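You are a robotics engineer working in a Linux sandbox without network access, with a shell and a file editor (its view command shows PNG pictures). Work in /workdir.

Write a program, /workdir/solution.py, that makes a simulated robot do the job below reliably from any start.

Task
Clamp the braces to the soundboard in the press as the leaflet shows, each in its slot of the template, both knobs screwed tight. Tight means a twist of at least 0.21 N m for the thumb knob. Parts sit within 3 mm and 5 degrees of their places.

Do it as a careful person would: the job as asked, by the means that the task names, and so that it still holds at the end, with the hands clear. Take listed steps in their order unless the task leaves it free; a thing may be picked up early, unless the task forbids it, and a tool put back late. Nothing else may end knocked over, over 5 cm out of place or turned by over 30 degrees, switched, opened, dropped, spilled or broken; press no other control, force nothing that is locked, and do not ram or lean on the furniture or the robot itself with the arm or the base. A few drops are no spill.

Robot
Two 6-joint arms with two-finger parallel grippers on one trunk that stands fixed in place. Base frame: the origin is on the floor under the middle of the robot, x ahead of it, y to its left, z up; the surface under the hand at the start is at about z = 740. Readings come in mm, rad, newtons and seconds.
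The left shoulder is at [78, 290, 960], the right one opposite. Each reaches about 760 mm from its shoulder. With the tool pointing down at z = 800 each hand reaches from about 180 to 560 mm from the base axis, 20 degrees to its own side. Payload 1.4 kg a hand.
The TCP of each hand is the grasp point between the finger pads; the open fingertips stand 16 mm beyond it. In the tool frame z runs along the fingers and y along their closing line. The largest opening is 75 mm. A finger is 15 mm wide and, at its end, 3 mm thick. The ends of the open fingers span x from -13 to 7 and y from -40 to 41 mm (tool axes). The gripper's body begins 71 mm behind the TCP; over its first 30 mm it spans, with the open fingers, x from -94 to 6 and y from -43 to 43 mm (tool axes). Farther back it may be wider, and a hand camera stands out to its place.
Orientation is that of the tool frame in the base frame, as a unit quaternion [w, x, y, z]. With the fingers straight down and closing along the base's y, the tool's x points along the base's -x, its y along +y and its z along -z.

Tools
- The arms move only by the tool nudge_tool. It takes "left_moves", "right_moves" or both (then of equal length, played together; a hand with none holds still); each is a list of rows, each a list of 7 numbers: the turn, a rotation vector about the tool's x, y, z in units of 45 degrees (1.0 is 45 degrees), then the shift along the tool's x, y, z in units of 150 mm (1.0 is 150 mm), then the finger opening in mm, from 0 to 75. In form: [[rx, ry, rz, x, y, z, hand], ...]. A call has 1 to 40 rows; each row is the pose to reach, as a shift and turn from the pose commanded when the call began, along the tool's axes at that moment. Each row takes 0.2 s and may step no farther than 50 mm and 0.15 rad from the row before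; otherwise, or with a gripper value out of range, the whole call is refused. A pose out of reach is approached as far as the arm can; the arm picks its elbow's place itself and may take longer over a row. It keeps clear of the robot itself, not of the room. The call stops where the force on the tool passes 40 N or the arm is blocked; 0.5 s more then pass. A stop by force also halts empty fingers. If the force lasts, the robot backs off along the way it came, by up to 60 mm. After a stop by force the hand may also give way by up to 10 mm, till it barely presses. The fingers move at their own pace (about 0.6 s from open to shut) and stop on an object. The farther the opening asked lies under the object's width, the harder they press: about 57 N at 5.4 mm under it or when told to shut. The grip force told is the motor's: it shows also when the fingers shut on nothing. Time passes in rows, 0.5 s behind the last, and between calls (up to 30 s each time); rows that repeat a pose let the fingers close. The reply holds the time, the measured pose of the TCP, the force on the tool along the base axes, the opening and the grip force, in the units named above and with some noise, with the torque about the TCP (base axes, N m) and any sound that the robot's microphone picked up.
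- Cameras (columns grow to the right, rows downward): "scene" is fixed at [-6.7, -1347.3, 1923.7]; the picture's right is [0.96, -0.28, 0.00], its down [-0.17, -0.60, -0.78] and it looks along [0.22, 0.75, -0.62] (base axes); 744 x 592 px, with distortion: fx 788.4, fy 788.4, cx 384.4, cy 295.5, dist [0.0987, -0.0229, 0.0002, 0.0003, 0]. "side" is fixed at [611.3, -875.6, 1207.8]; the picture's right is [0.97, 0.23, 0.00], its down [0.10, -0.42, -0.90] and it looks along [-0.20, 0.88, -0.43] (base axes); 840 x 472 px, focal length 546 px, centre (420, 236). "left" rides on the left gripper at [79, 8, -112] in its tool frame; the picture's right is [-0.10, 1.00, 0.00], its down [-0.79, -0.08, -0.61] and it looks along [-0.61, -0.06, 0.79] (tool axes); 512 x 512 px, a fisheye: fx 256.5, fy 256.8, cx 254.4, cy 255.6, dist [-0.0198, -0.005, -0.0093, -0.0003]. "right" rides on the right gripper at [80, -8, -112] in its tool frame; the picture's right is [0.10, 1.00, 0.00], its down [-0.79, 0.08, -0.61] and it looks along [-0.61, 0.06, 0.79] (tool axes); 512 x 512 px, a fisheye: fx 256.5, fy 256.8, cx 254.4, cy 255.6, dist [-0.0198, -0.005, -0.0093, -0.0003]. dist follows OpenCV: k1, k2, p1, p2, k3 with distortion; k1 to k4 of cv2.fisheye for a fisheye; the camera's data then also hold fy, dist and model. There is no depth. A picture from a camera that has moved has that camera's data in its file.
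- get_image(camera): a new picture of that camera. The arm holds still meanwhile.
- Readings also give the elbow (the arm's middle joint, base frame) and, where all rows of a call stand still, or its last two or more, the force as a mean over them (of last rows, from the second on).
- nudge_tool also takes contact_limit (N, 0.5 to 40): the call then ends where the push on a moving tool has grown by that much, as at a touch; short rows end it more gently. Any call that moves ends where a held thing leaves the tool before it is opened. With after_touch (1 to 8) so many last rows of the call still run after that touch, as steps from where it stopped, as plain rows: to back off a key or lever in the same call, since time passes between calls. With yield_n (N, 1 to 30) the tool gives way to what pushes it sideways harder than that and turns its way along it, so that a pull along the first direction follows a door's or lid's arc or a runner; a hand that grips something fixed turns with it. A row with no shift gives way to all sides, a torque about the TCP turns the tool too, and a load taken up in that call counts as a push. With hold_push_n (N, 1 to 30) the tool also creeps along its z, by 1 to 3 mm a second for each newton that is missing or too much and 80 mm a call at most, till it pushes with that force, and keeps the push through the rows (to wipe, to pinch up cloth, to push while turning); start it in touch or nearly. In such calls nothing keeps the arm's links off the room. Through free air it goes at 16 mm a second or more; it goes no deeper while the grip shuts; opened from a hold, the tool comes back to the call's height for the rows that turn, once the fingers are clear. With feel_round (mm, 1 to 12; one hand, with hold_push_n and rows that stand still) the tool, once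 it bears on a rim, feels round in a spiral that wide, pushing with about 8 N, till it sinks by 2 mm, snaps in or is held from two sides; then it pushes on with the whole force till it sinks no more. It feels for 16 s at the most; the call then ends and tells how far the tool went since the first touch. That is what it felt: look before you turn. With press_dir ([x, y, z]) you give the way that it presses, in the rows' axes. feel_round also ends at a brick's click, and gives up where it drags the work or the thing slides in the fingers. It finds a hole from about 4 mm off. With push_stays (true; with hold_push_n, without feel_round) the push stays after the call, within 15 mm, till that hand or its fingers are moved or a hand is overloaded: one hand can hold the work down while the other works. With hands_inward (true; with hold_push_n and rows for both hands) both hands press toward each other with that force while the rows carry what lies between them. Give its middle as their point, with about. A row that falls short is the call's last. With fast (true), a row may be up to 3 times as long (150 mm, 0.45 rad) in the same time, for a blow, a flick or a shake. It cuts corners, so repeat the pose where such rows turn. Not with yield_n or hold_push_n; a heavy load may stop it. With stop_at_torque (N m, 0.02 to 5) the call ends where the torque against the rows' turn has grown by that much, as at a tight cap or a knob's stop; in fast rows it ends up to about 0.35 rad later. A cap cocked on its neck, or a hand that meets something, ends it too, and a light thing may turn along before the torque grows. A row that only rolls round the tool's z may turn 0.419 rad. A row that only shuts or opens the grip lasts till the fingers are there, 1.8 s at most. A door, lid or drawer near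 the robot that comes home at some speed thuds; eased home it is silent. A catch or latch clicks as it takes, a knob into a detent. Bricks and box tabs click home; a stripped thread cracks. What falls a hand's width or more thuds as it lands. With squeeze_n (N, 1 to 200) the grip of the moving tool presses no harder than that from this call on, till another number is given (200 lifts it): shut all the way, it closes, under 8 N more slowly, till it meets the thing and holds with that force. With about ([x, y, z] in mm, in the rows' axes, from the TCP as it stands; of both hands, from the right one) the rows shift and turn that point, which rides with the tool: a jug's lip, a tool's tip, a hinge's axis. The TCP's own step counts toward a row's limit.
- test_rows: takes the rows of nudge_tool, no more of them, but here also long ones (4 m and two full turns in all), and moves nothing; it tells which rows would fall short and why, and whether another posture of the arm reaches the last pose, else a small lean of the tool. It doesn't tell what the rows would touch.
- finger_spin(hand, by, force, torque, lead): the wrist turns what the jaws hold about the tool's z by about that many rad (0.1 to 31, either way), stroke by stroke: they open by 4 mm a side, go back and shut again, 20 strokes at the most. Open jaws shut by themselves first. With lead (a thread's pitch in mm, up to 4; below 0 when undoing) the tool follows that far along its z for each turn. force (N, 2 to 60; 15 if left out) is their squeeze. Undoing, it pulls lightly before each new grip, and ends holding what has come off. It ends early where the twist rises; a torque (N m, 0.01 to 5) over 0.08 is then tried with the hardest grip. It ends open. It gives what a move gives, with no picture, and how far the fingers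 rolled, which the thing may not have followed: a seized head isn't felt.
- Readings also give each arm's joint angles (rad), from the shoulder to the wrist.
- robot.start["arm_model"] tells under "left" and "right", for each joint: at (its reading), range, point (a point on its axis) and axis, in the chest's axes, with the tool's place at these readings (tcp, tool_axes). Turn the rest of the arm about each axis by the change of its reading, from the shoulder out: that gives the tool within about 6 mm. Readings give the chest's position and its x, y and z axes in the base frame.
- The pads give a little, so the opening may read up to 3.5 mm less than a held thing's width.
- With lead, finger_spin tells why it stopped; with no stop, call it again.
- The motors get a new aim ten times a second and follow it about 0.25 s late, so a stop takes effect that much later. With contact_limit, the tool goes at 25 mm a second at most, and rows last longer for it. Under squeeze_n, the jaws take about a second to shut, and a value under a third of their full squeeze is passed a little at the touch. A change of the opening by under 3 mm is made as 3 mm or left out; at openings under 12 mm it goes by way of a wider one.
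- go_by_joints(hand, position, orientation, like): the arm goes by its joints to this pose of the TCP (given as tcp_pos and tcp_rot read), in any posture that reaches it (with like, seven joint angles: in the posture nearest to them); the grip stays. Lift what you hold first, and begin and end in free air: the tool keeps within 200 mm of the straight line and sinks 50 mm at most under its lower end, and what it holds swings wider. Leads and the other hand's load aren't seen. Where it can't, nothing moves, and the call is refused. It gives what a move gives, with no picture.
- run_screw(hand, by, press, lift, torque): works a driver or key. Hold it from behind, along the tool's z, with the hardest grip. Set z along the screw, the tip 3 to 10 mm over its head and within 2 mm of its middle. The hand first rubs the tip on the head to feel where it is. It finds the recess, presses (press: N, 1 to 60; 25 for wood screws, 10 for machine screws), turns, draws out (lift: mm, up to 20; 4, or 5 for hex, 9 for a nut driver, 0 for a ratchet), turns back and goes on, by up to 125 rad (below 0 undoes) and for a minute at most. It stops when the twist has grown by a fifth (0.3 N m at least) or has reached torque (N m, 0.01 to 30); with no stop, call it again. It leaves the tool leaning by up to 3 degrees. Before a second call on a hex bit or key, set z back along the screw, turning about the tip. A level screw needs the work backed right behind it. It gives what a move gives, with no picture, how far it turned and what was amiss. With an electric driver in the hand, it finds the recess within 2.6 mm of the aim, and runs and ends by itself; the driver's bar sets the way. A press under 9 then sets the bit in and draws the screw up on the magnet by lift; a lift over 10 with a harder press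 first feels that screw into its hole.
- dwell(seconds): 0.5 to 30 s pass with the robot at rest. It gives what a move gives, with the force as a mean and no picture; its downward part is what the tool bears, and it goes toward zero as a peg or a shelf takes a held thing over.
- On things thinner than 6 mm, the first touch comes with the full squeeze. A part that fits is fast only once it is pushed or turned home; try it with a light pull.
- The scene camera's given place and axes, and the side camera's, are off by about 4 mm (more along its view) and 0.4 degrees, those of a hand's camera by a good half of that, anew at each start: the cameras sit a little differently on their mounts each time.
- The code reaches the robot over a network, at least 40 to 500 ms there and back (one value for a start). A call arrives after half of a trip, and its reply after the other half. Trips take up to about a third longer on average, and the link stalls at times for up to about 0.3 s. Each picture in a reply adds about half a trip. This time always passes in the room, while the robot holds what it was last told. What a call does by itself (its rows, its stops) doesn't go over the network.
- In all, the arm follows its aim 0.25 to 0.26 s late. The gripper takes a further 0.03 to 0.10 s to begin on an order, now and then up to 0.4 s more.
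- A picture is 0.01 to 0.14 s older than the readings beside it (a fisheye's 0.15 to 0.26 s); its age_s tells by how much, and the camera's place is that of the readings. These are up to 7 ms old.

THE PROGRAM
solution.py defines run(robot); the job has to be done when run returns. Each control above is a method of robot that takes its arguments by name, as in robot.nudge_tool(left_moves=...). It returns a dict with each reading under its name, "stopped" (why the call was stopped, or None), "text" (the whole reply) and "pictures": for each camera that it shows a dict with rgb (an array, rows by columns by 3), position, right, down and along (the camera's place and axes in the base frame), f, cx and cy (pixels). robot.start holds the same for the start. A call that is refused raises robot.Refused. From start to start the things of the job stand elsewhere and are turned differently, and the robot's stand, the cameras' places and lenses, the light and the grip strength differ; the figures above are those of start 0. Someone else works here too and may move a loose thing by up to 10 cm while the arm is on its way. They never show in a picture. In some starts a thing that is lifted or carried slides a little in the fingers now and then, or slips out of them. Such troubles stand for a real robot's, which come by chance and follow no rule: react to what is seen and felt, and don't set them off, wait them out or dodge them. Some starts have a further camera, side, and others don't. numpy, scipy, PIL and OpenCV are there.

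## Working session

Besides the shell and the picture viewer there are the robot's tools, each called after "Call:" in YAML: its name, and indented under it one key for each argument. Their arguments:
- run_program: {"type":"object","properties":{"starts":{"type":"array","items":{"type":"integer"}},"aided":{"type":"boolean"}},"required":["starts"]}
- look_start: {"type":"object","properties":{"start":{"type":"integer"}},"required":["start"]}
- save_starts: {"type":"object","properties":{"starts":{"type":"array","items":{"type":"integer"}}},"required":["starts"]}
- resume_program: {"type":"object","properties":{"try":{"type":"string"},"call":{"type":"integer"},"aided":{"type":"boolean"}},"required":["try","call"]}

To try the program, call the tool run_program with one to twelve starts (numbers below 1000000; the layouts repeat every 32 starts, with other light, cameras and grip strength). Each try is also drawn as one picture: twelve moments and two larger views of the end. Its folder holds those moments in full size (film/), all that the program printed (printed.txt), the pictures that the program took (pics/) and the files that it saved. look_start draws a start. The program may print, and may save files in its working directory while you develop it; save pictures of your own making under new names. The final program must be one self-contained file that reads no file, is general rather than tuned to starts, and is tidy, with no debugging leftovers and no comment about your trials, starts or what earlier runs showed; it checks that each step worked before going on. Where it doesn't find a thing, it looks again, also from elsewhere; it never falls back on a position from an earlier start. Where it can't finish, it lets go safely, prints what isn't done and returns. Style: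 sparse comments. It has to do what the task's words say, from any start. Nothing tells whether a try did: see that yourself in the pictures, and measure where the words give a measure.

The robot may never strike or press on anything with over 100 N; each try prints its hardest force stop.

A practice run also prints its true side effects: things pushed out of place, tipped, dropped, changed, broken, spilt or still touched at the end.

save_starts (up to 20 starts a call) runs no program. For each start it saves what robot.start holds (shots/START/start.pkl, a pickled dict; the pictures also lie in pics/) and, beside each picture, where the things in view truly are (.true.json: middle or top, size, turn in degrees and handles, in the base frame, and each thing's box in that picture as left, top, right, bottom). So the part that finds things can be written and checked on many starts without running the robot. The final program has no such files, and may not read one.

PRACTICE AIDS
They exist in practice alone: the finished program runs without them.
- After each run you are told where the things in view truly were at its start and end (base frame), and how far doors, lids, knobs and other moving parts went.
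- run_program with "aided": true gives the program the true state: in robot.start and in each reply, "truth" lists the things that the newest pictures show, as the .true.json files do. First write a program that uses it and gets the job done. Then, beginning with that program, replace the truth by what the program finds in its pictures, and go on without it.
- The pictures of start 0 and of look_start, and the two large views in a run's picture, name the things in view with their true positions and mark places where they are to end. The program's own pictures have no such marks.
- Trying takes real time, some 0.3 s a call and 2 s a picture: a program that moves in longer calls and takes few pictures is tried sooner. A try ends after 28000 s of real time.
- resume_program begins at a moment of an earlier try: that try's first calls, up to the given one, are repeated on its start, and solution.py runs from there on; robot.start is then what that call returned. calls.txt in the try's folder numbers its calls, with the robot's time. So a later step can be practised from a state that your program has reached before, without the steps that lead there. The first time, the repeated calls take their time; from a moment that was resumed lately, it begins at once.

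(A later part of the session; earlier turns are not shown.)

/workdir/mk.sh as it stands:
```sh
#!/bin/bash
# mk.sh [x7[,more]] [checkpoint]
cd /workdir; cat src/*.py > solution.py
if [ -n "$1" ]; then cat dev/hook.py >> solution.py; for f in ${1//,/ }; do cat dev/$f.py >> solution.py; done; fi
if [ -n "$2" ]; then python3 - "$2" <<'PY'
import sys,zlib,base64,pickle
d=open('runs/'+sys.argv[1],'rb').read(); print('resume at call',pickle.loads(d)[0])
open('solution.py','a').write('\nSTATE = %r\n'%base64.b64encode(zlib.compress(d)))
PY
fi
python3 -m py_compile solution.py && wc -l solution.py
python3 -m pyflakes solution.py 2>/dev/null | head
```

```bash
cd /workdir && cat src/g_plan.py dev/hook.py dev/x7.py dev/tr.sh dev/load.py dev/ck.py
```

```text
# Grasps

class Grasp:
    """A tool pose G in a thing's frame, with the fingertips over a point and down to the height low.

    The hand comes in at A, which leans about the thing's length where the arm would not reach otherwise.
    """

    def __init__(self, point, low, heading, tilt, span, slack, cost=0.0, lean=0.0):
        R = pointing(heading, tilt * DEG)
        p = np.array([*point, 0.0]) - R @ [2, 0, 14]
        p[2] = low - min((R @ [x, 0, 16])[2] for x in (-3, 7))
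        self.G, self.span, self.opening, self.tilt = pose(R, p), span, min(75.0, span + slack), tilt
        self.A = shift(z=low + 3) @ pose(rx(lean * DEG)) @ shift(z=-low - 3) @ self.G
        self.low, self.proud = low, max(0.0, .8 - low)
        self.cost = cost + (tilt / (38 if tilt > 0 else 18)) ** 2 + (lean / 12) ** 2


def pinches(point, closing, span, low, slack, cost=0.0, tilts=range(-20, 51, 5), lean=0.0):
    return [Grasp(point, low, closing + way * 90 * DEG, tilt, span, slack, cost, lean) for way in (1, -1) for tilt in tilts]


def board_grasps(low):
    """From the sound hole to the outline, where the two edges are near enough to parallel."""
    centre, grasps = SOUND_HOLE.mean(0), []
    out = resample(guitar(), .5)[0] - centre
    for angle, cost in ((20, .3), (30, .2), (40, 0), (50, .3), (100, .1), (105, .1)):
        far = np.linalg.norm(out[np.abs(np.arctan2(out[:, 1], out[:, 0]) - angle * DEG).argmin()])
        for a in (angle * DEG, -angle * DEG):
            grasps += pinches(centre + rz(a)[:2, 0] * (far + 22.9) / 2, a, far - 22.9, low, 9, cost + 9 * (low > 0))
    return grasps


def template_grasps():
    grasps = pinches((49, 0), 0, 67.6, .8, 7, .3) + pinches((19.4, 0), 0, 8.4, .8, 7, .8)
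    for side in (1, -1):
        grasps += pinches((46, side * 41.5), 90 * DEG, 37, .8, 14, .5)
        grasps += [g for x, cost in ((-25, .3), (-45, .7), (-62, 1.4)) for g in pinches((x, side * 32), 90 * DEG, 55.8, -2, 7, cost)]
    return grasps


def wood_grasps(shape):
    """The grasps that are fit for the work, and rougher ones that only serve to bring the part nearer."""
    length, width = np.ptp(shape.outline, axis=0).tolist()
    low, xs, short = 8.5 if shape.top > 10 else 1.5, np.linspace(-1, 1, 5) * (length / 2 - 14), length < 70
    grasps = [g for x in xs for g in pinches((x, 0), 90 * DEG, width, low, 14, (x / 30) ** 2)]
    grasps += pinches((0, 0), 0, length, low, 14, 1.0 if length > 50 else .2) * short
    for grasp in grasps:
        grasp.cost += (grasp.tilt / 42) ** 4
    leans = [(x, way * lean) for x in xs[::2] for way in (1, -1) for lean in (8, 16, 24, 32, 40) if lean < 40 or width < 8]
    rough = [g for x, lean in leans for g in pinches((x, 0), 90 * DEG, width, 3 + abs(lean) / 5, 15, 2.0, range(0, 49, 8), lean)]
    if shape.top < 10:
        return pinches((0, 0), 0, length, low, 14, tilts=[45]) * short, grasps + rough
    return grasps, rough + [Grasp((0, way * (2 - width / 2)), 11, way * 90 * DEG, 51, length, 14, 4) for way in (1, -1)] * short


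BOARD.grasps, BOARD.rough, TEMPLATE.grasps = board_grasps(-6.5), board_grasps(.5), template_grasps()
CAUL.grasps = [g for x in (-70, -45, -20, 0, 20, 45, 70) for g in pinches((x, 0), 90 * DEG, 22, 14, 20, (x / 35) ** 2)]
KNOB.grasps = [g for a in range(0, 180, 15) for g in pinches((0, 0), a * DEG, 30, 6, 18)]
for wood in [*UPRIGHT.values(), *LYING.values()]:
    wood.grasps, wood.rough = wood_grasps(wood)


def strain(model, T):
    """How awkward tool poses (any leading axes) are for an arm; infinite where it cannot take them."""
    q, spare = joints(model.hand, inv(model.base()) @ T)
    q = q - model.terms(np.array([0, .9, 1.0, .8, 1.57, 0])) @ model.par[6:-6]
    room = np.delete(np.minimum(q - Q_MIN, Q_MAX - q), 2, -1).min(-1) / DEG
    cost = (38 / (np.maximum(spare, 0) + 10)) ** 2 + (7 / (np.maximum(room, 0) + 2)) ** 2
    return np.where((spare > 3) & (room > 2) & (q[..., 2] < 2.8), cost, np.inf)


def hand_clear(T, opening, boxes):
    fingers, bulk = apply(T, np.vstack(finger_lumps(opening))), apply(T, np.vstack(BODY + [CAMERA]))
    return clearance(fingers, boxes) > .4 and clearance(bulk, boxes) > 6


class Move:
    """One hand takes a thing by a grasp and puts it down at a pose."""

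    def __init__(self, cost, hand, grasp, to):
        self.cost, self.hand, self.grasp, self.to = cost, hand, grasp, to


def efforts(models, grasps, poses, rise=25.0, taking=False):
    """The strain of coming down by rise, by arm, pose of the thing and grasp."""
    T = np.array(poses)[:, None] @ np.array([g.A if taking else g.G for g in grasps]).reshape(-1, 4, 4)
    return np.array([np.maximum(strain(model, T), strain(model, shift(z=rise) @ T)) for model in models])


def takeable(models, grasps, X, boxes):
    """Those of the grasps that an arm can take at X, and the strain for each arm."""
    strains = efforts(models, grasps, [X], taking=True)
    keep = [k for k, g in enumerate(grasps) if np.isfinite(strains[..., k]).any() and hand_clear(X @ g.A, g.opening, boxes)]
    return [grasps[k] for k in keep], strains[..., keep]


def placing(models, grasps, taking, targets, boxes, rise=25.0, care=.5):
    """The easiest move to one of the targets, given the strain of taking the thing by each grasp; None if there is none."""
    costs = care * (efforts(models, grasps, targets, rise) + [g.cost for g in grasps]) + .5 * taking
    for index in np.argsort(costs, axis=None)[:600]:
        m, t, g = np.unravel_index(index, costs.shape)
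        grasp = grasps[g]
        if np.isfinite(costs[m, t, g]) and hand_clear(shift(z=grasp.proud) @ targets[t] @ grasp.G, min(grasp.opening, grasp.span + 7), boxes):
            return Move(costs[m, t, g], models[m].hand, grasp, targets[t])
    return None


def best_move(models, grasps, X, targets, boxes, rise=25.0, care=.5):
    return placing(models, *takeable(models, grasps, X, boxes), targets, boxes, rise, care)


def best_detour(models, shape, X, spots, targets, boxes, rise):
    """The first of two moves that lead to a target by way of one of the spots, with the cost of both."""
    early, taking = takeable(models, shape.grasps + shape.rough, X, boxes)
    first = .5 * ([g.cost for g in early] + taking + efforts(models, early, spots)).min((0, 2), initial=np.inf)
    ending = [g.cost for g in shape.grasps] + efforts(models, shape.grasps, targets, rise).min(1, keepdims=True)
    second = (ending + .5 * efforts(models, shape.grasps, spots)).min((0, 2), initial=50)
    moves = []
    for s in np.argsort(first + second)[:300]:
        there = len(moves) < 10 and placing(models, early, taking, [spots[s]], boxes)
        if there:
            on = best_move(models, shape.grasps, spots[s], targets, boxes, rise, 1.0)
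            there.cost += on.cost if on else 50
            moves.append(there)
    return min(moves, key=lambda m: m.cost, default=None)


def drawn(press, hand, distance):
    """Where the press stands once the stud on this hand's side has come that much nearer."""
    pivot = min(apply(press, HOLES), key=lambda stud: SIDE[hand] * stud[1])
    return flat(*pivot, SIDE[hand] * distance / (2 * STUD)) @ shift(*-pivot) @ press


def best_sweep(models, seat, boxes):
    """The hand, the grasp and the two end headings of the handiest stroke that turns a knob on this seat."""
    options = []
    for model, tilt in itertools.product(models, range(10, 51, 5)):
        grasp = Grasp((0, 0), 4.5, 0, tilt, 30, 14)
        headings = bearing(model.hand, seat) + np.arange(-90, 91, 10) * DEG
        T = np.array([flat(*seat, heading) @ grasp.G for heading in headings])
        costs = np.maximum(strain(model, T), strain(model, shift(z=20) @ T))
        costs[[not (np.isfinite(c) and hand_clear(shift(z=-2) @ t, grasp.opening, boxes)) for c, t in zip(costs, T)]] = np.inf
        for a, b in itertools.combinations(range(len(headings)), 2):
            options.append((costs[a:b + 1].max() / 2 + 30 / (b - a) + (tilt / 38) ** 2, model.hand, grasp, headings[b], headings[a]))
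    cost, *sweep = min(options, key=lambda o: o[0])
    if not np.isfinite(cost):
        raise Trouble('the knob cannot be reached')
    return sweep


import pickle, time, os, copy, traceback
np.set_printoptions(precision=2, suppress=True, linewidth=170)
REC = {'pics': [], 'calls': [], 'notes': []}
_look, _note = Arm.look, Arm.note
NOW = {'t': 0.0, 'call': 0, 'reply': None}


def say(*a):
    with open('log.txt', 'a') as f:
        print(f"[{NOW['t']:.0f}s c{NOW['call']} p{len(REC['pics']) - 1}]", *a, file=f)


def look_(self):
    pic = _look(self)
    REC['pics'].append(dict(hand=self.hand, q=pic.q, T=pic.T, cov=pic.cov, width=self.width, mount=self.model.mount, eye=self.model.eye(),
                            f=pic.f, c=pic.c, k=pic.k, t=NOW['t'], call=NOW['call'], fits=[], truth=NOW.get('truth')))
    pic.rec = REC['pics'][-1]
    return pic


def note_(self, reply):
    _note(self, reply)
    NOW['t'], NOW['reply'] = reply['t'], reply
    REC['calls'].append((self.hand, reply['t'], self.q.copy(), getattr(self, 'aim', self.q).copy(), self.width, reply[self.hand + '_force'], reply[self.hand + '_ft_torque'], NOW['call'], self.model.tool(self.q)))
    for line in reply.get('text', '').split('\n'):
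        if 'sound' in line or 'heard' in line:
            say(line)


Arm.look, Arm.note = look_, note_
_fit = Fit.__init__


def fit_(self, pic, E, guess, cov, reach=None):
    _fit(self, pic, E, guess, cov, reach)
    if hasattr(pic, 'rec'):
        pic.rec['fits'].append(dict(E=len(E.P), top=round(float(E.P[:, 2].max()), 1), guess=guess, cov=cov, C=self.C, good=self.good, share=self.share))


Fit.__init__ = fit_


class Counted:
    def __init__(self, robot):
        self.robot, self.start, self.Refused = robot, robot.start, robot.Refused

    def __getattr__(self, name):
        f = getattr(self.robot, name)

        def call(**kw):
            r = f(**kw)
            NOW['call'] += 1
            if 'truth' in r:
                NOW['truth'] = r['truth']
            return r
        return call


def dump():
    pickle.dump(REC, open('rec.pkl', 'wb'))


def freeze(o, memo):
    if isinstance(o, Shape):
        return ('@shape', o.name, o.top)
    if isinstance(o, Counted):
        return ('@robot',)
    if isinstance(o, (list, tuple)):
        return type(o)(freeze(v, memo) for v in o)
    if isinstance(o, dict):
        return {freeze(k, memo): freeze(v, memo) for k, v in o.items()}
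    if type(o).__name__ in globals() and hasattr(o, '__dict__'):
        if id(o) in memo:
            return ('@ref', id(o))
        memo.add(id(o))
        return ('@obj', id(o), type(o).__name__, freeze(o.__dict__, memo))
    return o


def thaw(o, memo, robot):
    if isinstance(o, tuple) and o and isinstance(o[0], str) and o[0][:1] == '@':
        if o[0] == '@shape':
            return next(s for s in [v for v in globals().values() if isinstance(v, Shape)] + [*UPRIGHT.values(), *LYING.values()] if (s.name, s.top) == o[1:])
        if o[0] == '@robot':
            return robot
        if o[0] == '@ref':
            return memo[o[1]]
        memo[o[1]] = new = object.__new__(globals()[o[2]])
        new.__dict__.update(thaw(o[3], memo, robot))
        return new
    if isinstance(o, (list, tuple)):
        return type(o)(thaw(v, memo, robot) for v in o)
    if isinstance(o, dict):
        return {thaw(k, memo, robot): thaw(v, memo, robot) for k, v in o.items()}
    return o


def checkpoint(b, name):
    pickle.dump((NOW['call'], freeze(b, set())), open(f'ck_{name}.pkl', 'wb'))
    pass


def restored(robot, cls):
    robot = Counted(robot)
    if 'STATE' not in globals():
        return cls(robot), True
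    import base64, zlib
    NOW['call'], state = pickle.loads(zlib.decompress(base64.b64decode(STATE)))
    b = thaw(state, {}, robot)
    b.__class__ = cls
    return b, False


_send = Arm.send
REC['sends'] = []


def send_(self, aims, pace=1.0, **options):
    before, aim = self.q.copy(), self.aim.copy()
    try:
        return _send(self, aims, pace, **options)
    finally:
        r = NOW['reply']
        REC['sends'].append(dict(hand=self.hand, q0=before, aim0=aim, aims=np.clip(aims, Q_MIN, Q_MAX), q=self.q.copy(), pace=pace, call=NOW['call'], t=NOW['t'],
                                 held=self.held.shape.name if self.held else None, F=r[self.hand + '_force'], M=r[self.hand + '_ft_torque'], opt=options))


Arm.send = send_


def traced(cls, name, after):
    f = getattr(cls, name)

    def g(self, *a, **k):
        c = NOW['call']
        r = f(self, *a, **k)
        after(self, r, NOW['call'] - c, *a, **k)
        return r
    setattr(cls, name, g)


def _heights(self, r, n, arm, level, keys):
    say('   keys', r.ravel(), 'shares', [round(f['share'], 2) for f in REC['pics'][-1]['fits']])


traced(Hands, 'offsets', _heights)
traced(Arm, 'mend', lambda self, r, n, measure, within, tries: within < .6 and say('   mend', n, measure()[0]))
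traced(Hands, 'take', lambda self, r, n, arm, thing, grasp, *a: say('took', f'@{arm.tool()[0, 3]:.0f},{arm.tool()[1, 3]:.0f} lean {np.linalg.norm(rvec(grasp.A[:3, :3] @ grasp.G[:3, :3].T)) / DEG:.0f}', thing.shape.name, arm.hand, 'tilt', grasp.tilt, apply(grasp.G, [2, 0, 14]), 'span', round(grasp.span, 1), 'width', round(arm.width, 1), 'calls', n))

traced(Bench, 'scan', lambda self, r, n, arm, point, *a, **k: say('scan', np.round(point[:2]), [f"{t.shape.name[:4]}{t.shape.top}@{t.X[0, 3]:.0f},{t.X[1, 3]:.0f} {t.trust:.2f}" for t in r]))

_rub = Hands.rub


def rub_(self, arm, seat, offsets, enough):
    out, r = [str((inv(seat) @ arm.tool() @ arm.held.X)[:3, 3].round(1)) + ':'] * bool(len(offsets)), False
    for o in offsets:
        r = _rub(self, arm, seat, [o], enough)
        out.append(str((inv(seat) @ arm.tool() @ arm.held.X)[:3, 3].round(1)))
        if r:
            break
    out and say('   rub', r, *out)
    return r


Hands.rub = rub_


def truth_of(name):
    return [(np.round(t['centre']).astype(int).tolist(), round(t['yaw']), round(t['tilt'])) for t in NOW.get('truth') or [] if name in t['name'] and 'rest' not in t['name']]


traced(Hands, 'proud', lambda self, r, n, arm, thing, *a: say('proud', thing.shape.name, round(r, 1), [round(f['share'], 2) for f in REC['pics'][-1]['fits']], [t for t in truth_of(thing.shape.name) if t[0][2] > 758]))
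traced(Hands, 'turn_knob', lambda self, r, n, arm, seat, grasp, start, end, step, idle: say('   stroke', arm.hand, grasp.tilt, round(start / DEG), round(end / DEG), f'most {r:.2f} idle {np.median(idle):.2f} calls {n}'))
traced(Job, "find_again", lambda self, r, n, thing: say('again', thing.shape.name, untwist(thing.X), truth_of(thing.shape.name)))


def print(*a, **k):
    import builtins
    if k or a[0] != 'Trouble:':
        builtins.print(*a, **k)
    if not k:
        say('##', *a)


def run(robot):
    b, fresh = restored(robot, Job)
    for key, value in dict(scanned=set(), work=None, idle={}, done=0).items():
        b.__dict__.setdefault(key, value)
    for t in b.things:
        t.__dict__.setdefault('origin', t.X)
    b.done = globals().get('FIRST', b.done)
    steps = list(b.steps())[:globals().get('LAST', 99)]
    steps = [(n, (lambda *a: None) if k in globals().get('SKIP', ()) else f, a) for k, (n, f, a) in enumerate(steps)]
    t0 = time.time()
    try:
        while b.done < len(steps) and b.attempt(*steps[b.done][1:], robot.Refused):
            b.done += 1
            say('done', steps[b.done - 1][0], f'real {time.time() - t0:.0f}')
            checkpoint(b, str(b.done))
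        b.attempt(b.withdraw, (), robot.Refused)
        print('left:', [s[0] for s in steps[b.done:]][:1], f'real {time.time() - t0:.0f}')
    except Exception:
        say(traceback.format_exc()[-900:])
        print('crash')
    finally:
        dump()


_sound = Hands.sound


def sound_(self, arm, base, beside):
    before = arm.held.X[:3, 3].copy()
    _sound(self, arm, base, beside)
    say('   sound', arm.held.X[:3, 3] - before)


Hands.sound = sound_
traced(Job, 'stand_up', lambda self, r, n, thing: say('stood', r.shape.top, truth_of(thing.shape.name)))
traced(Hands, 'put', lambda self, r, n, arm, X: say('put', untwist(X)))
_foot = foot_side


def foot_side(pic, fit, shape):
    r = _foot(pic, fit, shape)
    say('   foot', r, 'eye', inv(fit.C)[:3, 3], [round(f['share'], 2) for f in pic.rec['fits']], round(yaw_of(fit.X) / DEG), [t for t in truth_of(shape.name) if t[2] > 45])
    return r
traced(Hands, 'track_press', lambda self, r, n, arm: say('press', self.press.X[:2, 3], round(yaw_of(self.press.X) / DEG, 1), [round(f['share'], 2) for f in REC['pics'][-1]['fits']], truth_of('orange')))
traced(Hands, 'draw_press', lambda self, r, n, d: say('drew', d, n))
#!/bin/bash
# troubles of a run, with repeats folded
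for d in /workdir/runs/$1_start*; do echo "== $(basename $d) $(grep -c . $d/log.txt) lines"; grep -E "##|Error|File" $d/log.txt | sed -e 's/## Trouble: //' -e 's/; the commanded pose.*//' -e 's/the \(left\|right\) arm was stopped: //' | awk '{k=$0; sub(/^\[[^]]*\] /,"",k); if(k==last){n++} else {if(n)printf " (+%d)",n; if(NR>1)printf "\n"; printf "  %s",substr($0,1,150); n=0}; last=k} END{if(n)printf " (+%d)",n; printf "\n"}'; done
exec(open('/workdir/dev/e.py').read().replace('__file__','"/workdir/dev/e.py"'))
def load(run):
    R=pickle.load(open(f'/workdir/runs/{run}/rec.pkl','rb'))
    files=[f for f in sorted(glob.glob(f'/workdir/runs/{run}/pics/*.png'),key=lambda f:int(os.path.basename(f).split('_')[0])) if not os.path.basename(f).startswith('000') and ('left' in f or 'right' in f)]
    def get(i):
        m=R['pics'][i]
        f=files[i-len(R['pics'])]
        pic=Picture(dict(rgb=cv2.imread(f)[...,::-1],f=m['f'][0],fy=m['f'][1],cx=m['c'][0],cy=m['c'][1],dist=m['k']))
        pic.T,pic.cov,pic.q,pic.hand,pic.meta=m['T'],m['cov'],m['q'],m['hand'],m
        return pic.without(pic.shadow(finger_lumps(m['width'])+BODY,inv(m['mount']),2))
    return R,get
def truth(start):
    out={}
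    for f in glob.glob(f'/workdir/shots/{start%32}/pics/*.true.json'):
        d=json.load(open(f))
        for t in (d['things'] if isinstance(d,dict) and 'things' in d else d):
            out[json.dumps({k:v for k,v in t.items() if 'box' not in k},sort_keys=True)]=t
    return list(out.values())
def crop(pic,items,uv,half=40,k=3,gain=1.5,label='',mask=False):
    im=draw(pic,items,k,gain,mask); im=np.pad(im,((half*k,half*k),(half*k,half*k),(0,0)))
    x,y=(np.clip(511-np.round(uv),0,511)*k).astype(int); im=im[y:y+2*half*k,x:x+2*half*k].copy()
    cv2.putText(im,label,(2,12),0,.42,(255,255,0),1)
    return im
def shapes_by_len():
    return {len(s.edges.P):s for s in [PRESS,BOARD,TEMPLATE,CAUL,KNOB,*LYING.values(),*UPRIGHT.values()]}
def shown(get,i,k=2,only=None,gain=1.4):
    pic=get(i); S=shapes_by_len()
    return draw(pic,[(S[f['E']].edges.coloured((0,0,0)),f['C']) for f in pic.meta['fits'] if f['E'] in S and (only is None or S[f['E']] in only)],k,gain,label=str(i))
def calls(R,a,b,X=None):
    for c in R['calls']:
        if a<=c[7]<=b:
            T=c[8] if X is None else inv(X)@c[8]
            print(c[7],f'{c[1]:.1f}',apply(T,[2,0,14]).round(1),f'w{c[4]:.1f}','F',np.array(c[5]),'M',np.array(c[6]),'lag',((c[3]-c[2])/DEG).round(1))
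def held_view(run,ids,half=60,k=4,both=False):
    R,get=load(run); S=shapes_by_len(); out=[]
    for i in ids:
        pic=get(i); F=pic.meta['fits']
        items=[(S[f['E']].edges.coloured((0,0,0)),f['C']) for f in F]
        out.append(crop(pic,items if both else items[:1],pic.lens(F[0]['C'][None,:3,3])[0],half,k,1.4,f'{run[4:]} {i}'))
    return out
exec(open('/workdir/dev/plan.py').read().split("if __name__")[0])
_h=open('/workdir/dev/hook.py').read()
class Counted: pass
exec(_h[_h.index('def thaw'):_h.index('def checkpoint')])
def ck(path):
    return thaw(pickle.load(open('/workdir/runs/'+path,'rb'))[1],{},None)
```

```bash
cd /workdir && ./mk.sh x7
```

```text
2134 solution.py
```

Call:
run_program:
  starts: [97,100,104,107,109,113,114,101,116,120,121,98]
  aided: true

```text
start 97: the program ran to its end; ended at 1719 s after 903 calls; force stops 0; side effects: none; picture: runs/037_start97/film.png
truly, at the start (base frame, mm): spruce soundboard middle [483.0, 267.0, 765.0], turned -180.0 degrees; orange template middle [511.0, -256.0, 767.0], turned 179.0 degrees; cross brace middle [693.0, -232.0, 748.0], turned 14.0 degrees; cross brace middle [666.0, -322.0, 748.0], turned 162.0 degrees; tail block middle [331.0, -348.0, 748.0], turned -105.0 degrees; fan brace middle [365.0, -494.0, 748.0], turned 140.0 degrees; fan brace middle [742.0, -472.0, 748.0], turned -179.0 degrees; fan brace middle [462.0, -472.0, 748.0], turned -175.0 degrees; clear caul middle [383.0, 2.0, 757.0], turned -92.0 degrees; thumb knob middle [559.0, 395.0, 748.0], turned -44.0 degrees; thumb knob middle [382.0, 440.0, 748.0], turned -111.0 degrees; template rest middle [496.0, -255.0, 752.0], turned -91.0 degrees; soundboard rest middle [468.0, 267.0, 752.0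], turned -90.0 degrees; brace holder middle [504.0, -402.0, 743.0], turned -90.0 degrees; press base middle [585.0, -10.0, 774.0], turned -90.0 degrees
truly, at the end (base frame, mm): spruce soundboard middle [568.0, -16.0, 765.0], turned -97.0 degrees; orange template middle [568.0, -16.0, 770.0], turned -97.0 degrees; cross brace middle [568.0, -5.0, 774.0], turned -7.0 degrees; cross brace middle [578.0, 71.0, 774.0], turned 173.0 degrees; tail block middle [556.0, -114.0, 774.0], turned 173.0 degrees; fan brace middle [562.0, -60.0, 774.0], turned 83.0 degrees; fan brace middle [528.0, -56.0, 774.0], turned -104.0 degrees; fan brace middle [596.0, -64.0, 774.0], turned -90.0 degrees; clear caul middle [567.0, -16.0, 799.0], turned -97.0 degrees; thumb knob middle [552.0, -146.0, 801.0], turned -121.0 degrees; thumb knob middle [583.0, 114.0, 801.0], turned -172.0 degrees; brace holder middle [504.0, -402.0, 743.0], turned -90.0 degrees; soundboard rest middle [469.0, 267.0, 752.0], turned -89.0 degrees; template rest middle [496.0, -255.0, 752.0], turned -91.0 degrees
left: [] real 1648

start 100: the program ran to its end; ended at 2380 s after 1119 calls; force stops 0; side effects: none; picture: runs/037_start100/film.png
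truly, at the start (base frame, mm): spruce soundboard middle [567.0, 320.0, 765.0], turned -176.0 degrees; orange template middle [510.0, -219.0, 767.0], turned 180.0 degrees; cross brace middle [472.0, -457.0, 748.0], turned -96.0 degrees; cross brace middle [398.0, -472.0, 748.0], turned 100.0 degrees; tail block middle [751.0, -240.0, 748.0], turned 97.0 degrees; fan brace middle [544.0, -301.0, 748.0], turned -5.0 degrees; fan brace middle [550.0, -456.0, 748.0], turned -107.0 degrees; fan brace middle [683.0, -476.0, 748.0], turned 21.0 degrees; clear caul middle [390.0, 33.0, 757.0], turned -86.0 degrees; thumb knob middle [402.0, 511.0, 748.0], turned 130.0 degrees; thumb knob middle [529.0, 460.0, 748.0], turned -121.0 degrees; brace holder middle [504.0, -352.0, 743.0], turned -90.0 degrees; soundboard rest middle [552.0, 319.0, 752.0], turned -86.0 degrees; template rest middle [495.0, -218.0, 752.0], turned -90.0 degrees
truly, at the end (base frame, mm): spruce soundboard middle [569.0, 44.0, 765.0], turned -84.0 degrees; orange template middle [570.0, 45.0, 770.0], turned -84.0 degrees; cross brace middle [568.0, 54.0, 774.0], turned 6.0 degrees; cross brace middle [560.0, 132.0, 774.0], turned 6.0 degrees; tail block middle [581.0, -54.0, 774.0], turned 6.0 degrees; fan brace middle [575.0, 0.0, 774.0], turned -84.0 degrees; fan brace middle [608.0, 3.0, 774.0], turned -77.0 degrees; fan brace middle [541.0, -3.0, 774.0], turned 89.0 degrees; clear caul middle [569.0, 44.0, 799.0], turned -84.0 degrees; thumb knob middle [555.0, 175.0, 801.0], turned 69.0 degrees; thumb knob middle [584.0, -86.0, 801.0], turned 162.0 degrees; brace holder middle [504.0, -352.0, 743.0], turned -90.0 degrees; soundboard rest middle [552.0, 319.0, 752.0], turned -86.0 degrees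; template rest middle [495.0, -218.0, 752.0], turned -90.0 degrees
left: [] real 2178

start 104: the program ran to its end; ended at 2315 s after 1184 calls; force stops 1, the hardest at 40 N; side effects: none; picture: runs/037_start104/film.png
truly, at the start (base frame, mm): spruce soundboard middle [503.0, 285.0, 765.0], turned -179.0 degrees; orange template middle [503.0, -283.0, 767.0], turned 179.0 degrees; cross brace middle [335.0, -238.0, 748.0], turned 92.0 degrees; cross brace middle [438.0, -491.0, 748.0], turned -173.0 degrees; tail block middle [654.0, -333.0, 748.0], turned 14.0 degrees; fan brace middle [719.0, -224.0, 748.0], turned -127.0 degrees; fan brace middle [387.0, -458.0, 748.0], turned -177.0 degrees; fan brace middle [738.0, -417.0, 748.0], turned -175.0 degrees; clear caul middle [387.0, -3.0, 757.0], turned -91.0 degrees; thumb knob middle [725.0, 181.0, 748.0], turned -42.0 degrees; thumb knob middle [420.0, 440.0, 748.0], turned 54.0 degrees; soundboard rest middle [488.0, 285.0, 752.0], turned -89.0 degrees; brace holder middle [504.0, -402.0, 743.0], turned -90.0 degrees; template rest middle [488.0, -282.0, 752.0], turned -91.0 degrees
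truly, at the end (base frame, mm): spruce soundboard middle [586.0, -11.0, 765.0], turned -90.0 degrees; orange template middle [585.0, -10.0, 770.0], turned -90.0 degrees; cross brace middle [585.0, 78.0, 774.0], turned 180.0 degrees; cross brace middle [585.0, 0.0, 774.0], turned 180.0 degrees; tail block middle [583.0, -109.0, 774.0], turned 0.0 degrees; fan brace middle [550.0, -55.0, 774.0], turned -97.0 degrees; fan brace middle [619.0, -55.0, 774.0], turned -83.0 degrees; fan brace middle [585.0, -54.0, 774.0], turned 90.0 degrees; clear caul middle [585.0, -10.0, 799.0], turned -90.0 degrees; thumb knob middle [585.0, -141.0, 801.0], turned -90.0 degrees; thumb knob middle [586.0, 121.0, 801.0], turned -13.0 degrees; brace holder middle [504.0, -402.0, 743.0], turned -90.0 degrees; soundboard rest middle [488.0, 285.0, 752.0], turned -89.0 degrees; template rest middle [488.0, -282.0, 752.0], turned -91.0 degrees
left: [] real 2171

start 107: the program ran to its end; ended at 1816 s after 971 calls; force stops 0; side effects: none; picture: runs/037_start107/film.png
truly, at the start (base frame, mm): spruce soundboard middle [581.0, 317.0, 765.0], turned 179.0 degrees; orange template middle [558.0, -205.0, 767.0], turned 178.0 degrees; cross brace middle [402.0, -205.0, 748.0], turned -82.0 degrees; cross brace middle [574.0, -437.0, 748.0], turned 99.0 degrees; tail block middle [533.0, -274.0, 748.0], turned -18.0 degrees; fan brace middle [758.0, -458.0, 748.0], turned 149.0 degrees; fan brace middle [438.0, -439.0, 748.0], turned 13.0 degrees; fan brace middle [753.0, -274.0, 748.0], turned -50.0 degrees; clear caul middle [443.0, 46.0, 757.0], turned -92.0 degrees; thumb knob middle [389.0, 315.0, 748.0], turned -47.0 degrees; thumb knob middle [416.0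, 467.0, 748.0], turned -170.0 degrees; brace holder middle [563.0, -350.0, 743.0], turned -89.0 degrees; soundboard rest middle [566.0, 318.0, 752.0], turned -91.0 degrees; template rest middle [543.0, -204.0, 752.0], turned -92.0 degrees; press base middle [635.0, 40.0, 774.0], turned -90.0 degrees
truly, at the end (base frame, mm): spruce soundboard middle [605.0, 49.0, 765.0], turned -78.0 degrees; orange template middle [604.0, 49.0, 770.0], turned -78.0 degrees; cross brace middle [586.0, 135.0, 774.0], turned 12.0 degrees; cross brace middle [602.0, 58.0, 774.0], turned -168.0 degrees; tail block middle [625.0, -48.0, 774.0], turned 12.0 degrees; fan brace middle [580.0, -1.0, 774.0], turned -85.0 degrees; fan brace middle [647.0, 11.0, 774.0], turned 109.0 degrees; fan brace middle [614.0, 6.0, 774.0], turned -78.0 degrees; clear caul middle [604.0, 49.0, 799.0], turned -78.0 degrees; thumb knob middle [577.0, 177.0, 801.0], turned -87.0 degrees; thumb knob middle [631.0, -80.0, 801.0], turned -44.0 degrees; brace holder middle [563.0, -350.0, 743.0], turned -89.0 degrees; soundboard rest middle [566.0, 318.0, 752.0], turned -91.0 degrees; template rest middle [543.0, -204.0, 752.0], turned -92.0 degrees
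left: [] real 1744

start 109: the program ran to its end; ended at 2560 s after 1554 calls; force stops 0; side effects: none; picture: runs/037_start109/film.png
truly, at the start (base frame, mm): spruce soundboard middle [505.0, 266.0, 765.0], turned -178.0 degrees; orange template middle [510.0, -269.0, 767.0], turned 180.0 degrees; cross brace middle [652.0, -300.0, 748.0], turned 81.0 degrees; cross brace middle [481.0, -533.0, 748.0], turned -37.0 degrees; tail block middle [355.0, -488.0, 748.0], turned -89.0 degrees; fan brace middle [715.0, -429.0, 748.0], turned -100.0 degrees; fan brace middle [517.0, -423.0, 752.0], turned 0.0 degrees; fan brace middle [712.0, -261.0, 748.0], turned -42.0 degrees; clear caul middle [389.0, -31.0, 757.0], turned -90.0 degrees; thumb knob middle [651.0, 396.0, 748.0], turned 118.0 degrees; thumb knob middle [534.0, 376.0, 748.0], turned 45.0 degrees; soundboard rest middle [490.0, 265.0, 752.0], turned -88.0 degrees; press base middle [585.0, -10.0, 774.0], turned -90.0 degrees; brace holder middle [504.0, -402.0, 743.0], turned -90.0 degrees; template rest middle [495.0, -268.0, 752.0], turned -90.0 degrees
truly, at the end (base frame, mm): spruce soundboard middle [585.0, -11.0, 765.0], turned -90.0 degrees; orange template middle [586.0, -10.0, 770.0], turned -90.0 degrees; cross brace middle [585.0, 1.0, 774.0], turned 180.0 degrees; cross brace middle [586.0, 79.0, 774.0], turned 0.0 degrees; tail block middle [355.0, -488.0, 748.0], turned -89.0 degrees; fan brace middle [597.0, -53.0, 781.0], turned -94.0 degrees; fan brace middle [619.0, -54.0, 774.0], turned 97.0 degrees; fan brace middle [586.0, -55.0, 774.0], turned -90.0 degrees; clear caul middle [389.0, -31.0, 757.0], turned -90.0 degrees; thumb knob middle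 [651.0, 396.0, 748.0], turned 118.0 degrees; thumb knob middle [534.0, 376.0, 748.0], turned 45.0 degrees; brace holder middle [504.0, -402.0, 743.0], turned -90.0 degrees; template rest middle [495.0, -268.0, 752.0], turned -90.0 degrees; soundboard rest middle [490.0, 267.0, 752.0], turned -86.0 degrees
left: ['fan brace 3'] real 1949

start 113: the program ran to its end; ended at 2558 s after 1402 calls; force stops 0; side effects: none; picture: runs/037_start113/film.png
truly, at the start (base frame, mm): spruce soundboard middle [485.0, 300.0, 765.0], turned 173.0 degrees; orange template middle [517.0, -271.0, 767.0], turned 176.0 degrees; cross brace middle [410.0, -379.0, 752.0], turned -3.0 degrees; cross brace middle [533.0, -202.0, 748.0], turned -10.0 degrees; tail block middle [342.0, -301.0, 748.0], turned -84.0 degrees; fan brace middle [734.0, -400.0, 748.0], turned 70.0 degrees; fan brace middle [653.0, -524.0, 748.0], turned 11.0 degrees; fan brace middle [426.0, -538.0, 748.0], turned -53.0 degrees; clear caul middle [401.0, -16.0, 757.0], turned -93.0 degrees; thumb knob middle [676.0, 473.0, 748.0], turned -9.0 degrees; thumb knob middle [513.0, 489.0, 748.0], turned 3.0 degrees; soundboard rest middle [470.0, 302.0, 752.0], turned -97.0 degrees; brace holder middle [502.0, -405.0, 743.0], turned -93.0 degrees; template rest middle [502.0, -270.0, 752.0], turned -94.0 degrees
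truly, at the end (base frame, mm): spruce soundboard middle [576.0, -13.0, 765.0], turned -93.0 degrees; orange template middle [576.0, -13.0, 770.0], turned -93.0 degrees; cross brace middle [581.0, 75.0, 774.0], turned -3.0 degrees; cross brace middle [576.0, -3.0, 774.0], turned -3.0 degrees; tail block middle [571.0, -112.0, 774.0], turned -3.0 degrees; fan brace middle [539.0, -55.0, 774.0], turned 79.0 degrees; fan brace middle [573.0, -58.0, 774.0], turned 87.0 degrees; fan brace middle [607.0, -59.0, 774.0], turned -86.0 degrees; clear caul middle [576.0, -13.0, 799.0], turned -93.0 degrees; thumb knob middle [568.0, -144.0, 801.0], turned 146.0 degrees; thumb knob middle [583.0, 117.0, 801.0], turned -64.0 degrees; brace holder middle [502.0, -405.0, 743.0], turned -93.0 degrees; soundboard rest middle [471.0, 302.0, 752.0], turned -97.0 degrees; template rest middle [502.0, -270.0, 752.0], turned -94.0 degrees
left: [] real 2610

start 114: the program ran to its end; ended at 1666 s after 890 calls; force stops 0; side effects: none; picture: runs/037_start114/film.png
truly, at the start (base frame, mm): spruce soundboard middle [611.0, 343.0, 765.0], turned 177.0 degrees; orange template middle [542.0, -211.0, 767.0], turned 178.0 degrees; cross brace middle [557.0, -440.0, 748.0], turned 28.0 degrees; cross brace middle [401.0, -431.0, 748.0], turned 0.0 degrees; tail block middle [614.0, -293.0, 748.0], turned -8.0 degrees; fan brace middle [498.0, -279.0, 748.0], turned -13.0 degrees; fan brace middle [517.0, -373.0, 752.0], turned 0.0 degrees; fan brace middle [361.0, -234.0, 748.0], turned 97.0 degrees; clear caul middle [402.0, 48.0, 757.0], turned -82.0 degrees; thumb knob middle [503.0, 510.0, 748.0], turned -157.0 degrees; thumb knob middle [379.0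, 432.0, 748.0], turned -65.0 degrees; brace holder middle [504.0, -352.0, 743.0], turned -90.0 degrees; soundboard rest middle [596.0, 343.0, 752.0], turned -93.0 degrees; template rest middle [527.0, -210.0, 752.0], turned -92.0 degrees
truly, at the end (base frame, mm): spruce soundboard middle [567.0, 43.0, 765.0], turned -84.0 degrees; orange template middle [567.0, 43.0, 770.0], turned -84.0 degrees; cross brace middle [565.0, 53.0, 774.0], turned -174.0 degrees; cross brace middle [556.0, 130.0, 774.0], turned -174.0 degrees; tail block middle [578.0, -56.0, 774.0], turned 5.0 degrees; fan brace middle [605.0, 2.0, 774.0], turned -77.0 degrees; fan brace middle [538.0, -5.0, 774.0], turned 89.0 degrees; fan brace middle [571.0, -2.0, 774.0], turned 97.0 degrees; clear caul middle [566.0, 43.0, 799.0], turned -84.0 degrees; thumb knob middle [581.0, -87.0, 801.0], turned 115.0 degrees; thumb knob middle [552.0, 173.0, 801.0], turned -114.0 degrees; brace holder middle [504.0, -352.0, 743.0], turned -90.0 degrees; soundboard rest middle [597.0, 344.0, 752.0], turned -93.0 degrees; template rest middle [527.0, -210.0, 752.0], turned -92.0 degrees
left: [] real 1590

start 101: the program ran to its end; ended at 490 s after 251 calls; force stops 0; side effects: none; picture: runs/037_start101/film.png
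truly, at the start (base frame, mm): spruce soundboard middle [540.0, 373.0, 765.0], turned 179.0 degrees; orange template middle [464.0, -202.0, 767.0], turned -180.0 degrees; cross brace middle [420.0, -296.0, 748.0], turned 6.0 degrees; cross brace middle [557.0, -489.0, 748.0], turned -129.0 degrees; tail block middle [712.0, -337.0, 748.0], turned 11.0 degrees; fan brace middle [650.0, -159.0, 748.0], turned -88.0 degrees; fan brace middle [549.0, -413.0, 743.0], turned 14.0 degrees; fan brace middle [392.0, -448.0, 748.0], turned 170.0 degrees; clear caul middle [358.0, 38.0, 757.0], turned -94.0 degrees; thumb knob middle [317.0, 381.0, 748.0], turned -120.0 degrees; thumb knob middle [345.0, 264.0, 748.0], turned 141.0 degrees; brace holder middle [454.0, -352.0, 743.0], turned -90.0 degrees; press base middle [535.0, 40.0, 774.0], turned -90.0 degrees; template rest middle [449.0, -201.0, 752.0], turned -90.0 degrees
truly, at the end (base frame, mm): spruce soundboard middle [540.0, 373.0, 765.0], turned 179.0 degrees; orange template middle [464.0, -202.0, 767.0], turned -180.0 degrees; cross brace middle [420.0, -296.0, 748.0], turned 6.0 degrees; cross brace middle [557.0, -489.0, 748.0], turned -129.0 degrees; tail block middle [712.0, -337.0, 748.0], turned 11.0 degrees; fan brace middle [650.0, -159.0, 748.0], turned -88.0 degrees; fan brace middle [549.0, -413.0, 743.0], turned 14.0 degrees; fan brace middle [392.0, -448.0, 748.0], turned 170.0 degrees; clear caul middle [358.0, 38.0, 757.0], turned -94.0 degrees; thumb knob middle [317.0, 381.0, 748.0], turned -120.0 degrees; thumb knob middle [345.0, 264.0, 748.0], turned 141.0 degrees; brace holder middle [454.0, -352.0, 743.0], turned -90.0 degrees; soundboard rest middle [525.0, 373.0, 752.0], turned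 -91.0 degrees; template rest middle [449.0, -201.0, 752.0], turned -90.0 degrees
left: ['finding the press'] real 360

start 116: the program ran to its end; ended at 1498 s after 837 calls; force stops 0; side effects: none; picture: runs/037_start116/film.png
truly, at the start (base frame, mm): spruce soundboard middle [435.0, 298.0, 765.0], turned -169.0 degrees; orange template middle [514.0, -258.0, 767.0], turned 180.0 degrees; cross brace middle [286.0, -502.0, 748.0], turned -54.0 degrees; cross brace middle [282.0, -259.0, 748.0], turned 150.0 degrees; tail block middle [591.0, -454.0, 748.0], turned -71.0 degrees; fan brace middle [479.0, -555.0, 748.0], turned -165.0 degrees; fan brace middle [500.0, -462.0, 743.0], turned -14.0 degrees; fan brace middle [663.0, -307.0, 748.0], turned 32.0 degrees; clear caul middle [292.0, -16.0, 757.0], turned 79.0 degrees; thumb knob middle [576.0, 228.0, 748.0], turned 136.0 degrees; thumb knob middle [273.0, 298.0, 748.0], turned -49.0 degrees; soundboard rest middle [420.0, 295.0, 752.0], turned -79.0 degrees; brace holder middle [404.0, -402.0, 743.0], turned -90.0 degrees; template rest middle [499.0, -257.0, 752.0], turned -90.0 degrees; press base middle [485.0, -10.0, 774.0], turned -90.0 degrees
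truly, at the end (base frame, mm): spruce soundboard middle [485.0, -10.0, 765.0], turned -90.0 degrees; orange template middle [485.0, -11.0, 770.0], turned -90.0 degrees; cross brace middle [484.0, 77.0, 774.0], turned -180.0 degrees; cross brace middle [484.0, -1.0, 774.0], turned 180.0 degrees; tail block middle [485.0, -111.0, 774.0], turned 0.0 degrees; fan brace middle [519.0, -55.0, 774.0], turned -83.0 degrees; fan brace middle [450.0, -56.0, 774.0], turned -97.0 degrees; fan brace middle [484.0, -55.0, 774.0], turned 90.0 degrees; clear caul middle [485.0, -10.0, 799.0], turned 90.0 degrees; thumb knob middle [485.0, -141.0, 801.0], turned 94.0 degrees; thumb knob middle [485.0, 121.0, 801.0], turned -162.0 degrees; brace holder middle [404.0, -402.0, 743.0], turned -90.0 degrees; soundboard rest middle [420.0, 295.0, 752.0], turned -79.0 degrees; template rest middle [499.0, -257.0, 752.0], turned -90.0 degrees
left: [] real 1452

start 120: the program ran to its end; ended at 1567 s after 814 calls; force stops 0; side effects: none; picture: runs/037_start120/film.png
truly, at the start (base frame, mm): spruce soundboard middle [462.0, 227.0, 765.0], turned 173.0 degrees; orange template middle [450.0, -332.0, 767.0], turned -172.0 degrees; cross brace middle [392.0, -580.0, 748.0], turned -98.0 degrees; cross brace middle [323.0, -564.0, 748.0], turned -77.0 degrees; tail block middle [527.0, -567.0, 748.0], turned 69.0 degrees; fan brace middle [532.0, -254.0, 748.0], turned 4.0 degrees; fan brace middle [425.0, -506.0, 748.0], turned -13.0 degrees; fan brace middle [602.0, -516.0, 743.0], turned 160.0 degrees; clear caul middle [363.0, -71.0, 757.0], turned -93.0 degrees; thumb knob middle [352.0, 389.0, 748.0], turned 43.0 degrees; thumb knob middle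 [605.0, 424.0, 748.0], turned 150.0 degrees; brace holder middle [454.0, -452.0, 743.0], turned -90.0 degrees; press base middle [535.0, -60.0, 774.0], turned -90.0 degrees; soundboard rest middle [447.0, 229.0, 752.0], turned -97.0 degrees; template rest middle [435.0, -334.0, 752.0], turned -82.0 degrees
truly, at the end (base frame, mm): spruce soundboard middle [535.0, -60.0, 765.0], turned -90.0 degrees; orange template middle [535.0, -60.0, 770.0], turned -90.0 degrees; cross brace middle [535.0, -50.0, 774.0], turned 0.0 degrees; cross brace middle [535.0, 28.0, 774.0], turned 0.0 degrees; tail block middle [533.0, -160.0, 774.0], turned 180.0 degrees; fan brace middle [534.0, -105.0, 774.0], turned 90.0 degrees; fan brace middle [569.0, -105.0, 774.0], turned 97.0 degrees; fan brace middle [500.0, -105.0, 774.0], turned 83.0 degrees; clear caul middle [534.0, -59.0, 799.0], turned -90.0 degrees; thumb knob middle [534.0, 71.0, 801.0], turned -29.0 degrees; thumb knob middle [534.0, -191.0, 801.0], turned -55.0 degrees; brace holder middle [454.0, -452.0, 743.0], turned -90.0 degrees; template rest middle [435.0, -334.0, 752.0], turned -82.0 degrees; soundboard rest middle [447.0, 229.0, 752.0], turned -97.0 degrees
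left: [] real 1518

start 121: the program ran to its end; ended at 1527 s after 833 calls; force stops 0; side effects: none; picture: runs/037_start121/film.png
truly, at the start (base frame, mm): spruce soundboard middle [401.0, 191.0, 765.0], turned 170.0 degrees; orange template middle [460.0, -369.0, 767.0], turned 180.0 degrees; cross brace middle [307.0, -328.0, 748.0], turned 149.0 degrees; cross brace middle [668.0, -577.0, 748.0], turned 80.0 degrees; tail block middle [474.0, -575.0, 748.0], turned 136.0 degrees; fan brace middle [425.0, -644.0, 748.0], turned 49.0 degrees; fan brace middle [637.0, -337.0, 748.0], turned 77.0 degrees; fan brace middle [388.0, -450.0, 748.0], turned 11.0 degrees; clear caul middle [374.0, -119.0, 757.0], turned -91.0 degrees; thumb knob middle [284.0, -118.0, 748.0], turned 97.0 degrees; thumb knob middle [574.0, 346.0, 748.0], turned -125.0 degrees; soundboard rest middle [386.0, 193.0, 752.0], turned -100.0 degrees; brace holder middle [454.0, -502.0, 743.0], turned -90.0 degrees; template rest middle [445.0, -368.0, 752.0], turned -90.0 degrees; press base middle [535.0, -110.0, 774.0], turned -90.0 degrees
truly, at the end (base frame, mm): spruce soundboard middle [534.0, -110.0, 765.0], turned -90.0 degrees; orange template middle [535.0, -109.0, 770.0], turned -90.0 degrees; cross brace middle [535.0, -22.0, 774.0], turned -180.0 degrees; cross brace middle [535.0, -100.0, 774.0], turned 180.0 degrees; tail block middle [535.0, -209.0, 774.0], turned -180.0 degrees; fan brace middle [535.0, -155.0, 774.0], turned -90.0 degrees; fan brace middle [501.0, -154.0, 774.0], turned 83.0 degrees; fan brace middle [569.0, -154.0, 774.0], turned 97.0 degrees; clear caul middle [535.0, -109.0, 799.0], turned 90.0 degrees; thumb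 knob middle [534.0, 21.0, 801.0], turned 113.0 degrees; thumb knob middle [535.0, -241.0, 801.0], turned 9.0 degrees; brace holder middle [454.0, -502.0, 743.0], turned -90.0 degrees; template rest middle [445.0, -368.0, 752.0], turned -90.0 degrees; soundboard rest middle [386.0, 193.0, 752.0], turned -99.0 degrees
left: [] real 1498

start 98: the program ran to its end; ended at 1381 s after 675 calls; force stops 0; side effects: none; picture: runs/037_start98/film.png
truly, at the start (base frame, mm): spruce soundboard middle [343.0, 318.0, 765.0], turned 178.0 degrees; orange template middle [410.0, -219.0, 767.0], turned 180.0 degrees; cross brace middle [622.0, -290.0, 748.0], turned 20.0 degrees; cross brace middle [237.0, -64.0, 748.0], turned 93.0 degrees; tail block middle [284.0, -465.0, 748.0], turned 162.0 degrees; fan brace middle [498.0, -524.0, 748.0], turned -139.0 degrees; fan brace middle [422.0, -455.0, 748.0], turned -165.0 degrees; fan brace middle [483.0, -299.0, 748.0], turned -177.0 degrees; clear caul middle [319.0, 37.0, 757.0], turned -87.0 degrees; thumb knob middle [578.0, 394.0, 748.0], turned -170.0 degrees; thumb knob middle [471.0, 542.0, 748.0], turned 97.0 degrees; template rest middle [395.0, -218.0, 752.0], turned -90.0 degrees; brace holder middle [404.0, -352.0, 743.0], turned -90.0 degrees; press base middle [485.0, 40.0, 774.0], turned -90.0 degrees; soundboard rest middle [328.0, 319.0, 752.0], turned -92.0 degrees
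truly, at the end (base frame, mm): spruce soundboard middle [485.0, 40.0, 765.0], turned -90.0 degrees; orange template middle [485.0, 40.0, 770.0], turned -90.0 degrees; cross brace middle [484.0, 50.0, 774.0], turned 0.0 degrees; cross brace middle [483.0, 128.0, 774.0], turned -180.0 degrees; tail block middle [486.0, -61.0, 774.0], turned 0.0 degrees; fan brace middle [450.0, -5.0, 774.0], turned -97.0 degrees; fan brace middle [519.0, -5.0, 774.0], turned -83.0 degrees; fan brace middle [484.0, -5.0, 774.0], turned -90.0 degrees; clear caul middle [485.0, 40.0, 799.0], turned -90.0 degrees; thumb knob middle [485.0, -91.0, 801.0], turned 111.0 degrees; thumb knob middle [484.0, 171.0, 801.0], turned 34.0 degrees; soundboard rest middle [329.0, 319.0, 752.0], turned -92.0 degrees; brace holder middle [404.0, -352.0, 743.0], turned -90.0 degrees; template rest middle [395.0, -218.0, 752.0], turned -90.0 degrees
left: [] real 1358
```

```bash
cd /workdir && dev/tr.sh 037; ls runs/037_start97; cat runs/037_start97/printed.txt | head -20
```

```text
== 037_start100 293 lines
  [299s c144 p45] the cross brace is not where it was
  [961s c456 p114] the fan brace does not go in
  [1055s c507 p127] the tail block cannot be reached (+4)
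  [2380s c1119 p215] ## left: [] real 2178
== 037_start101 11 lines
  [40s c22 p8] the press is not to be seen (+9)
  [490s c251 p89] ## left: ['finding the press'] real 360
== 037_start104 285 lines
  [654s c362 p94] the fan brace does not go in (+1)
  [2298s c1175 p203] stopped in row 13 (left hand): the force on the tool passed its limit at 40 N (the readings are from after the stop)
  [2315s c1184 p204] ## left: [] real 2171
== 037_start107 207 lines
  [1748s c932 p146] the press is not where it was
  [1816s c971 p151] ## left: [] real 1744
== 037_start109 610 lines
  [123s c64 p18] stopped in row 9 (left hand): the held thing left the tool
  [272s c151 p43] the cross brace is not where it was
  [725s c384 p101] the fan brace is not at its place
  [809s c437 p120] the fingers missed the fan brace (+1)
  [1157s c641 p176] no fan brace is to be seen (+9)
  [2560s c1554 p590] ## left: ['fan brace 3'] real 1949
== 037_start113 369 lines
  [1060s c626 p169] the caul does not go onto the studs (+1)
  [1667s c960 p262] the press is not where it was
  [2558s c1402 p292] ## left: [] real 2610
== 037_start114 202 lines
  [749s c425 p107] the caul is not seen in the fingers (+1)
  [1666s c890 p149] ## left: [] real 1590
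== 037_start116 186 lines
  [604s c361 p89] stopped in row 11 (right hand): the held thing left the tool
  [1498s c837 p144] ## left: [] real 1452
== 037_start120 196 lines
  [1567s c814 p149] ## left: [] real 1518
== 037_start121 195 lines
  [177s c99 p27] stopped in row 15 (left hand): the held thing left the tool
  [261s c154 p45] the cross brace is not where it was
  [1527s c833 p147] ## left: [] real 1498
== 037_start97 223 lines
  [361s c198 p53] the fingers missed the cross brace
  [659s c377 p104] the template is not where it was
  [1719s c903 p168] ## left: [] real 1648
== 037_start98 163 lines
  [1381s c675 p125] ## left: [] real 1358
calls.txt
ck_1.pkl
ck_10.pkl
ck_11.pkl
ck_12.pkl
ck_13.pkl
ck_14.pkl
ck_15.pkl
ck_16.pkl
ck_2.pkl
ck_3.pkl
ck_4.pkl
ck_5.pkl
ck_6.pkl
ck_7.pkl
ck_8.pkl
ck_9.pkl
film
film.png
log.txt
pics
printed.txt
rec.pkl
solution.py
left: [] real 1648
```

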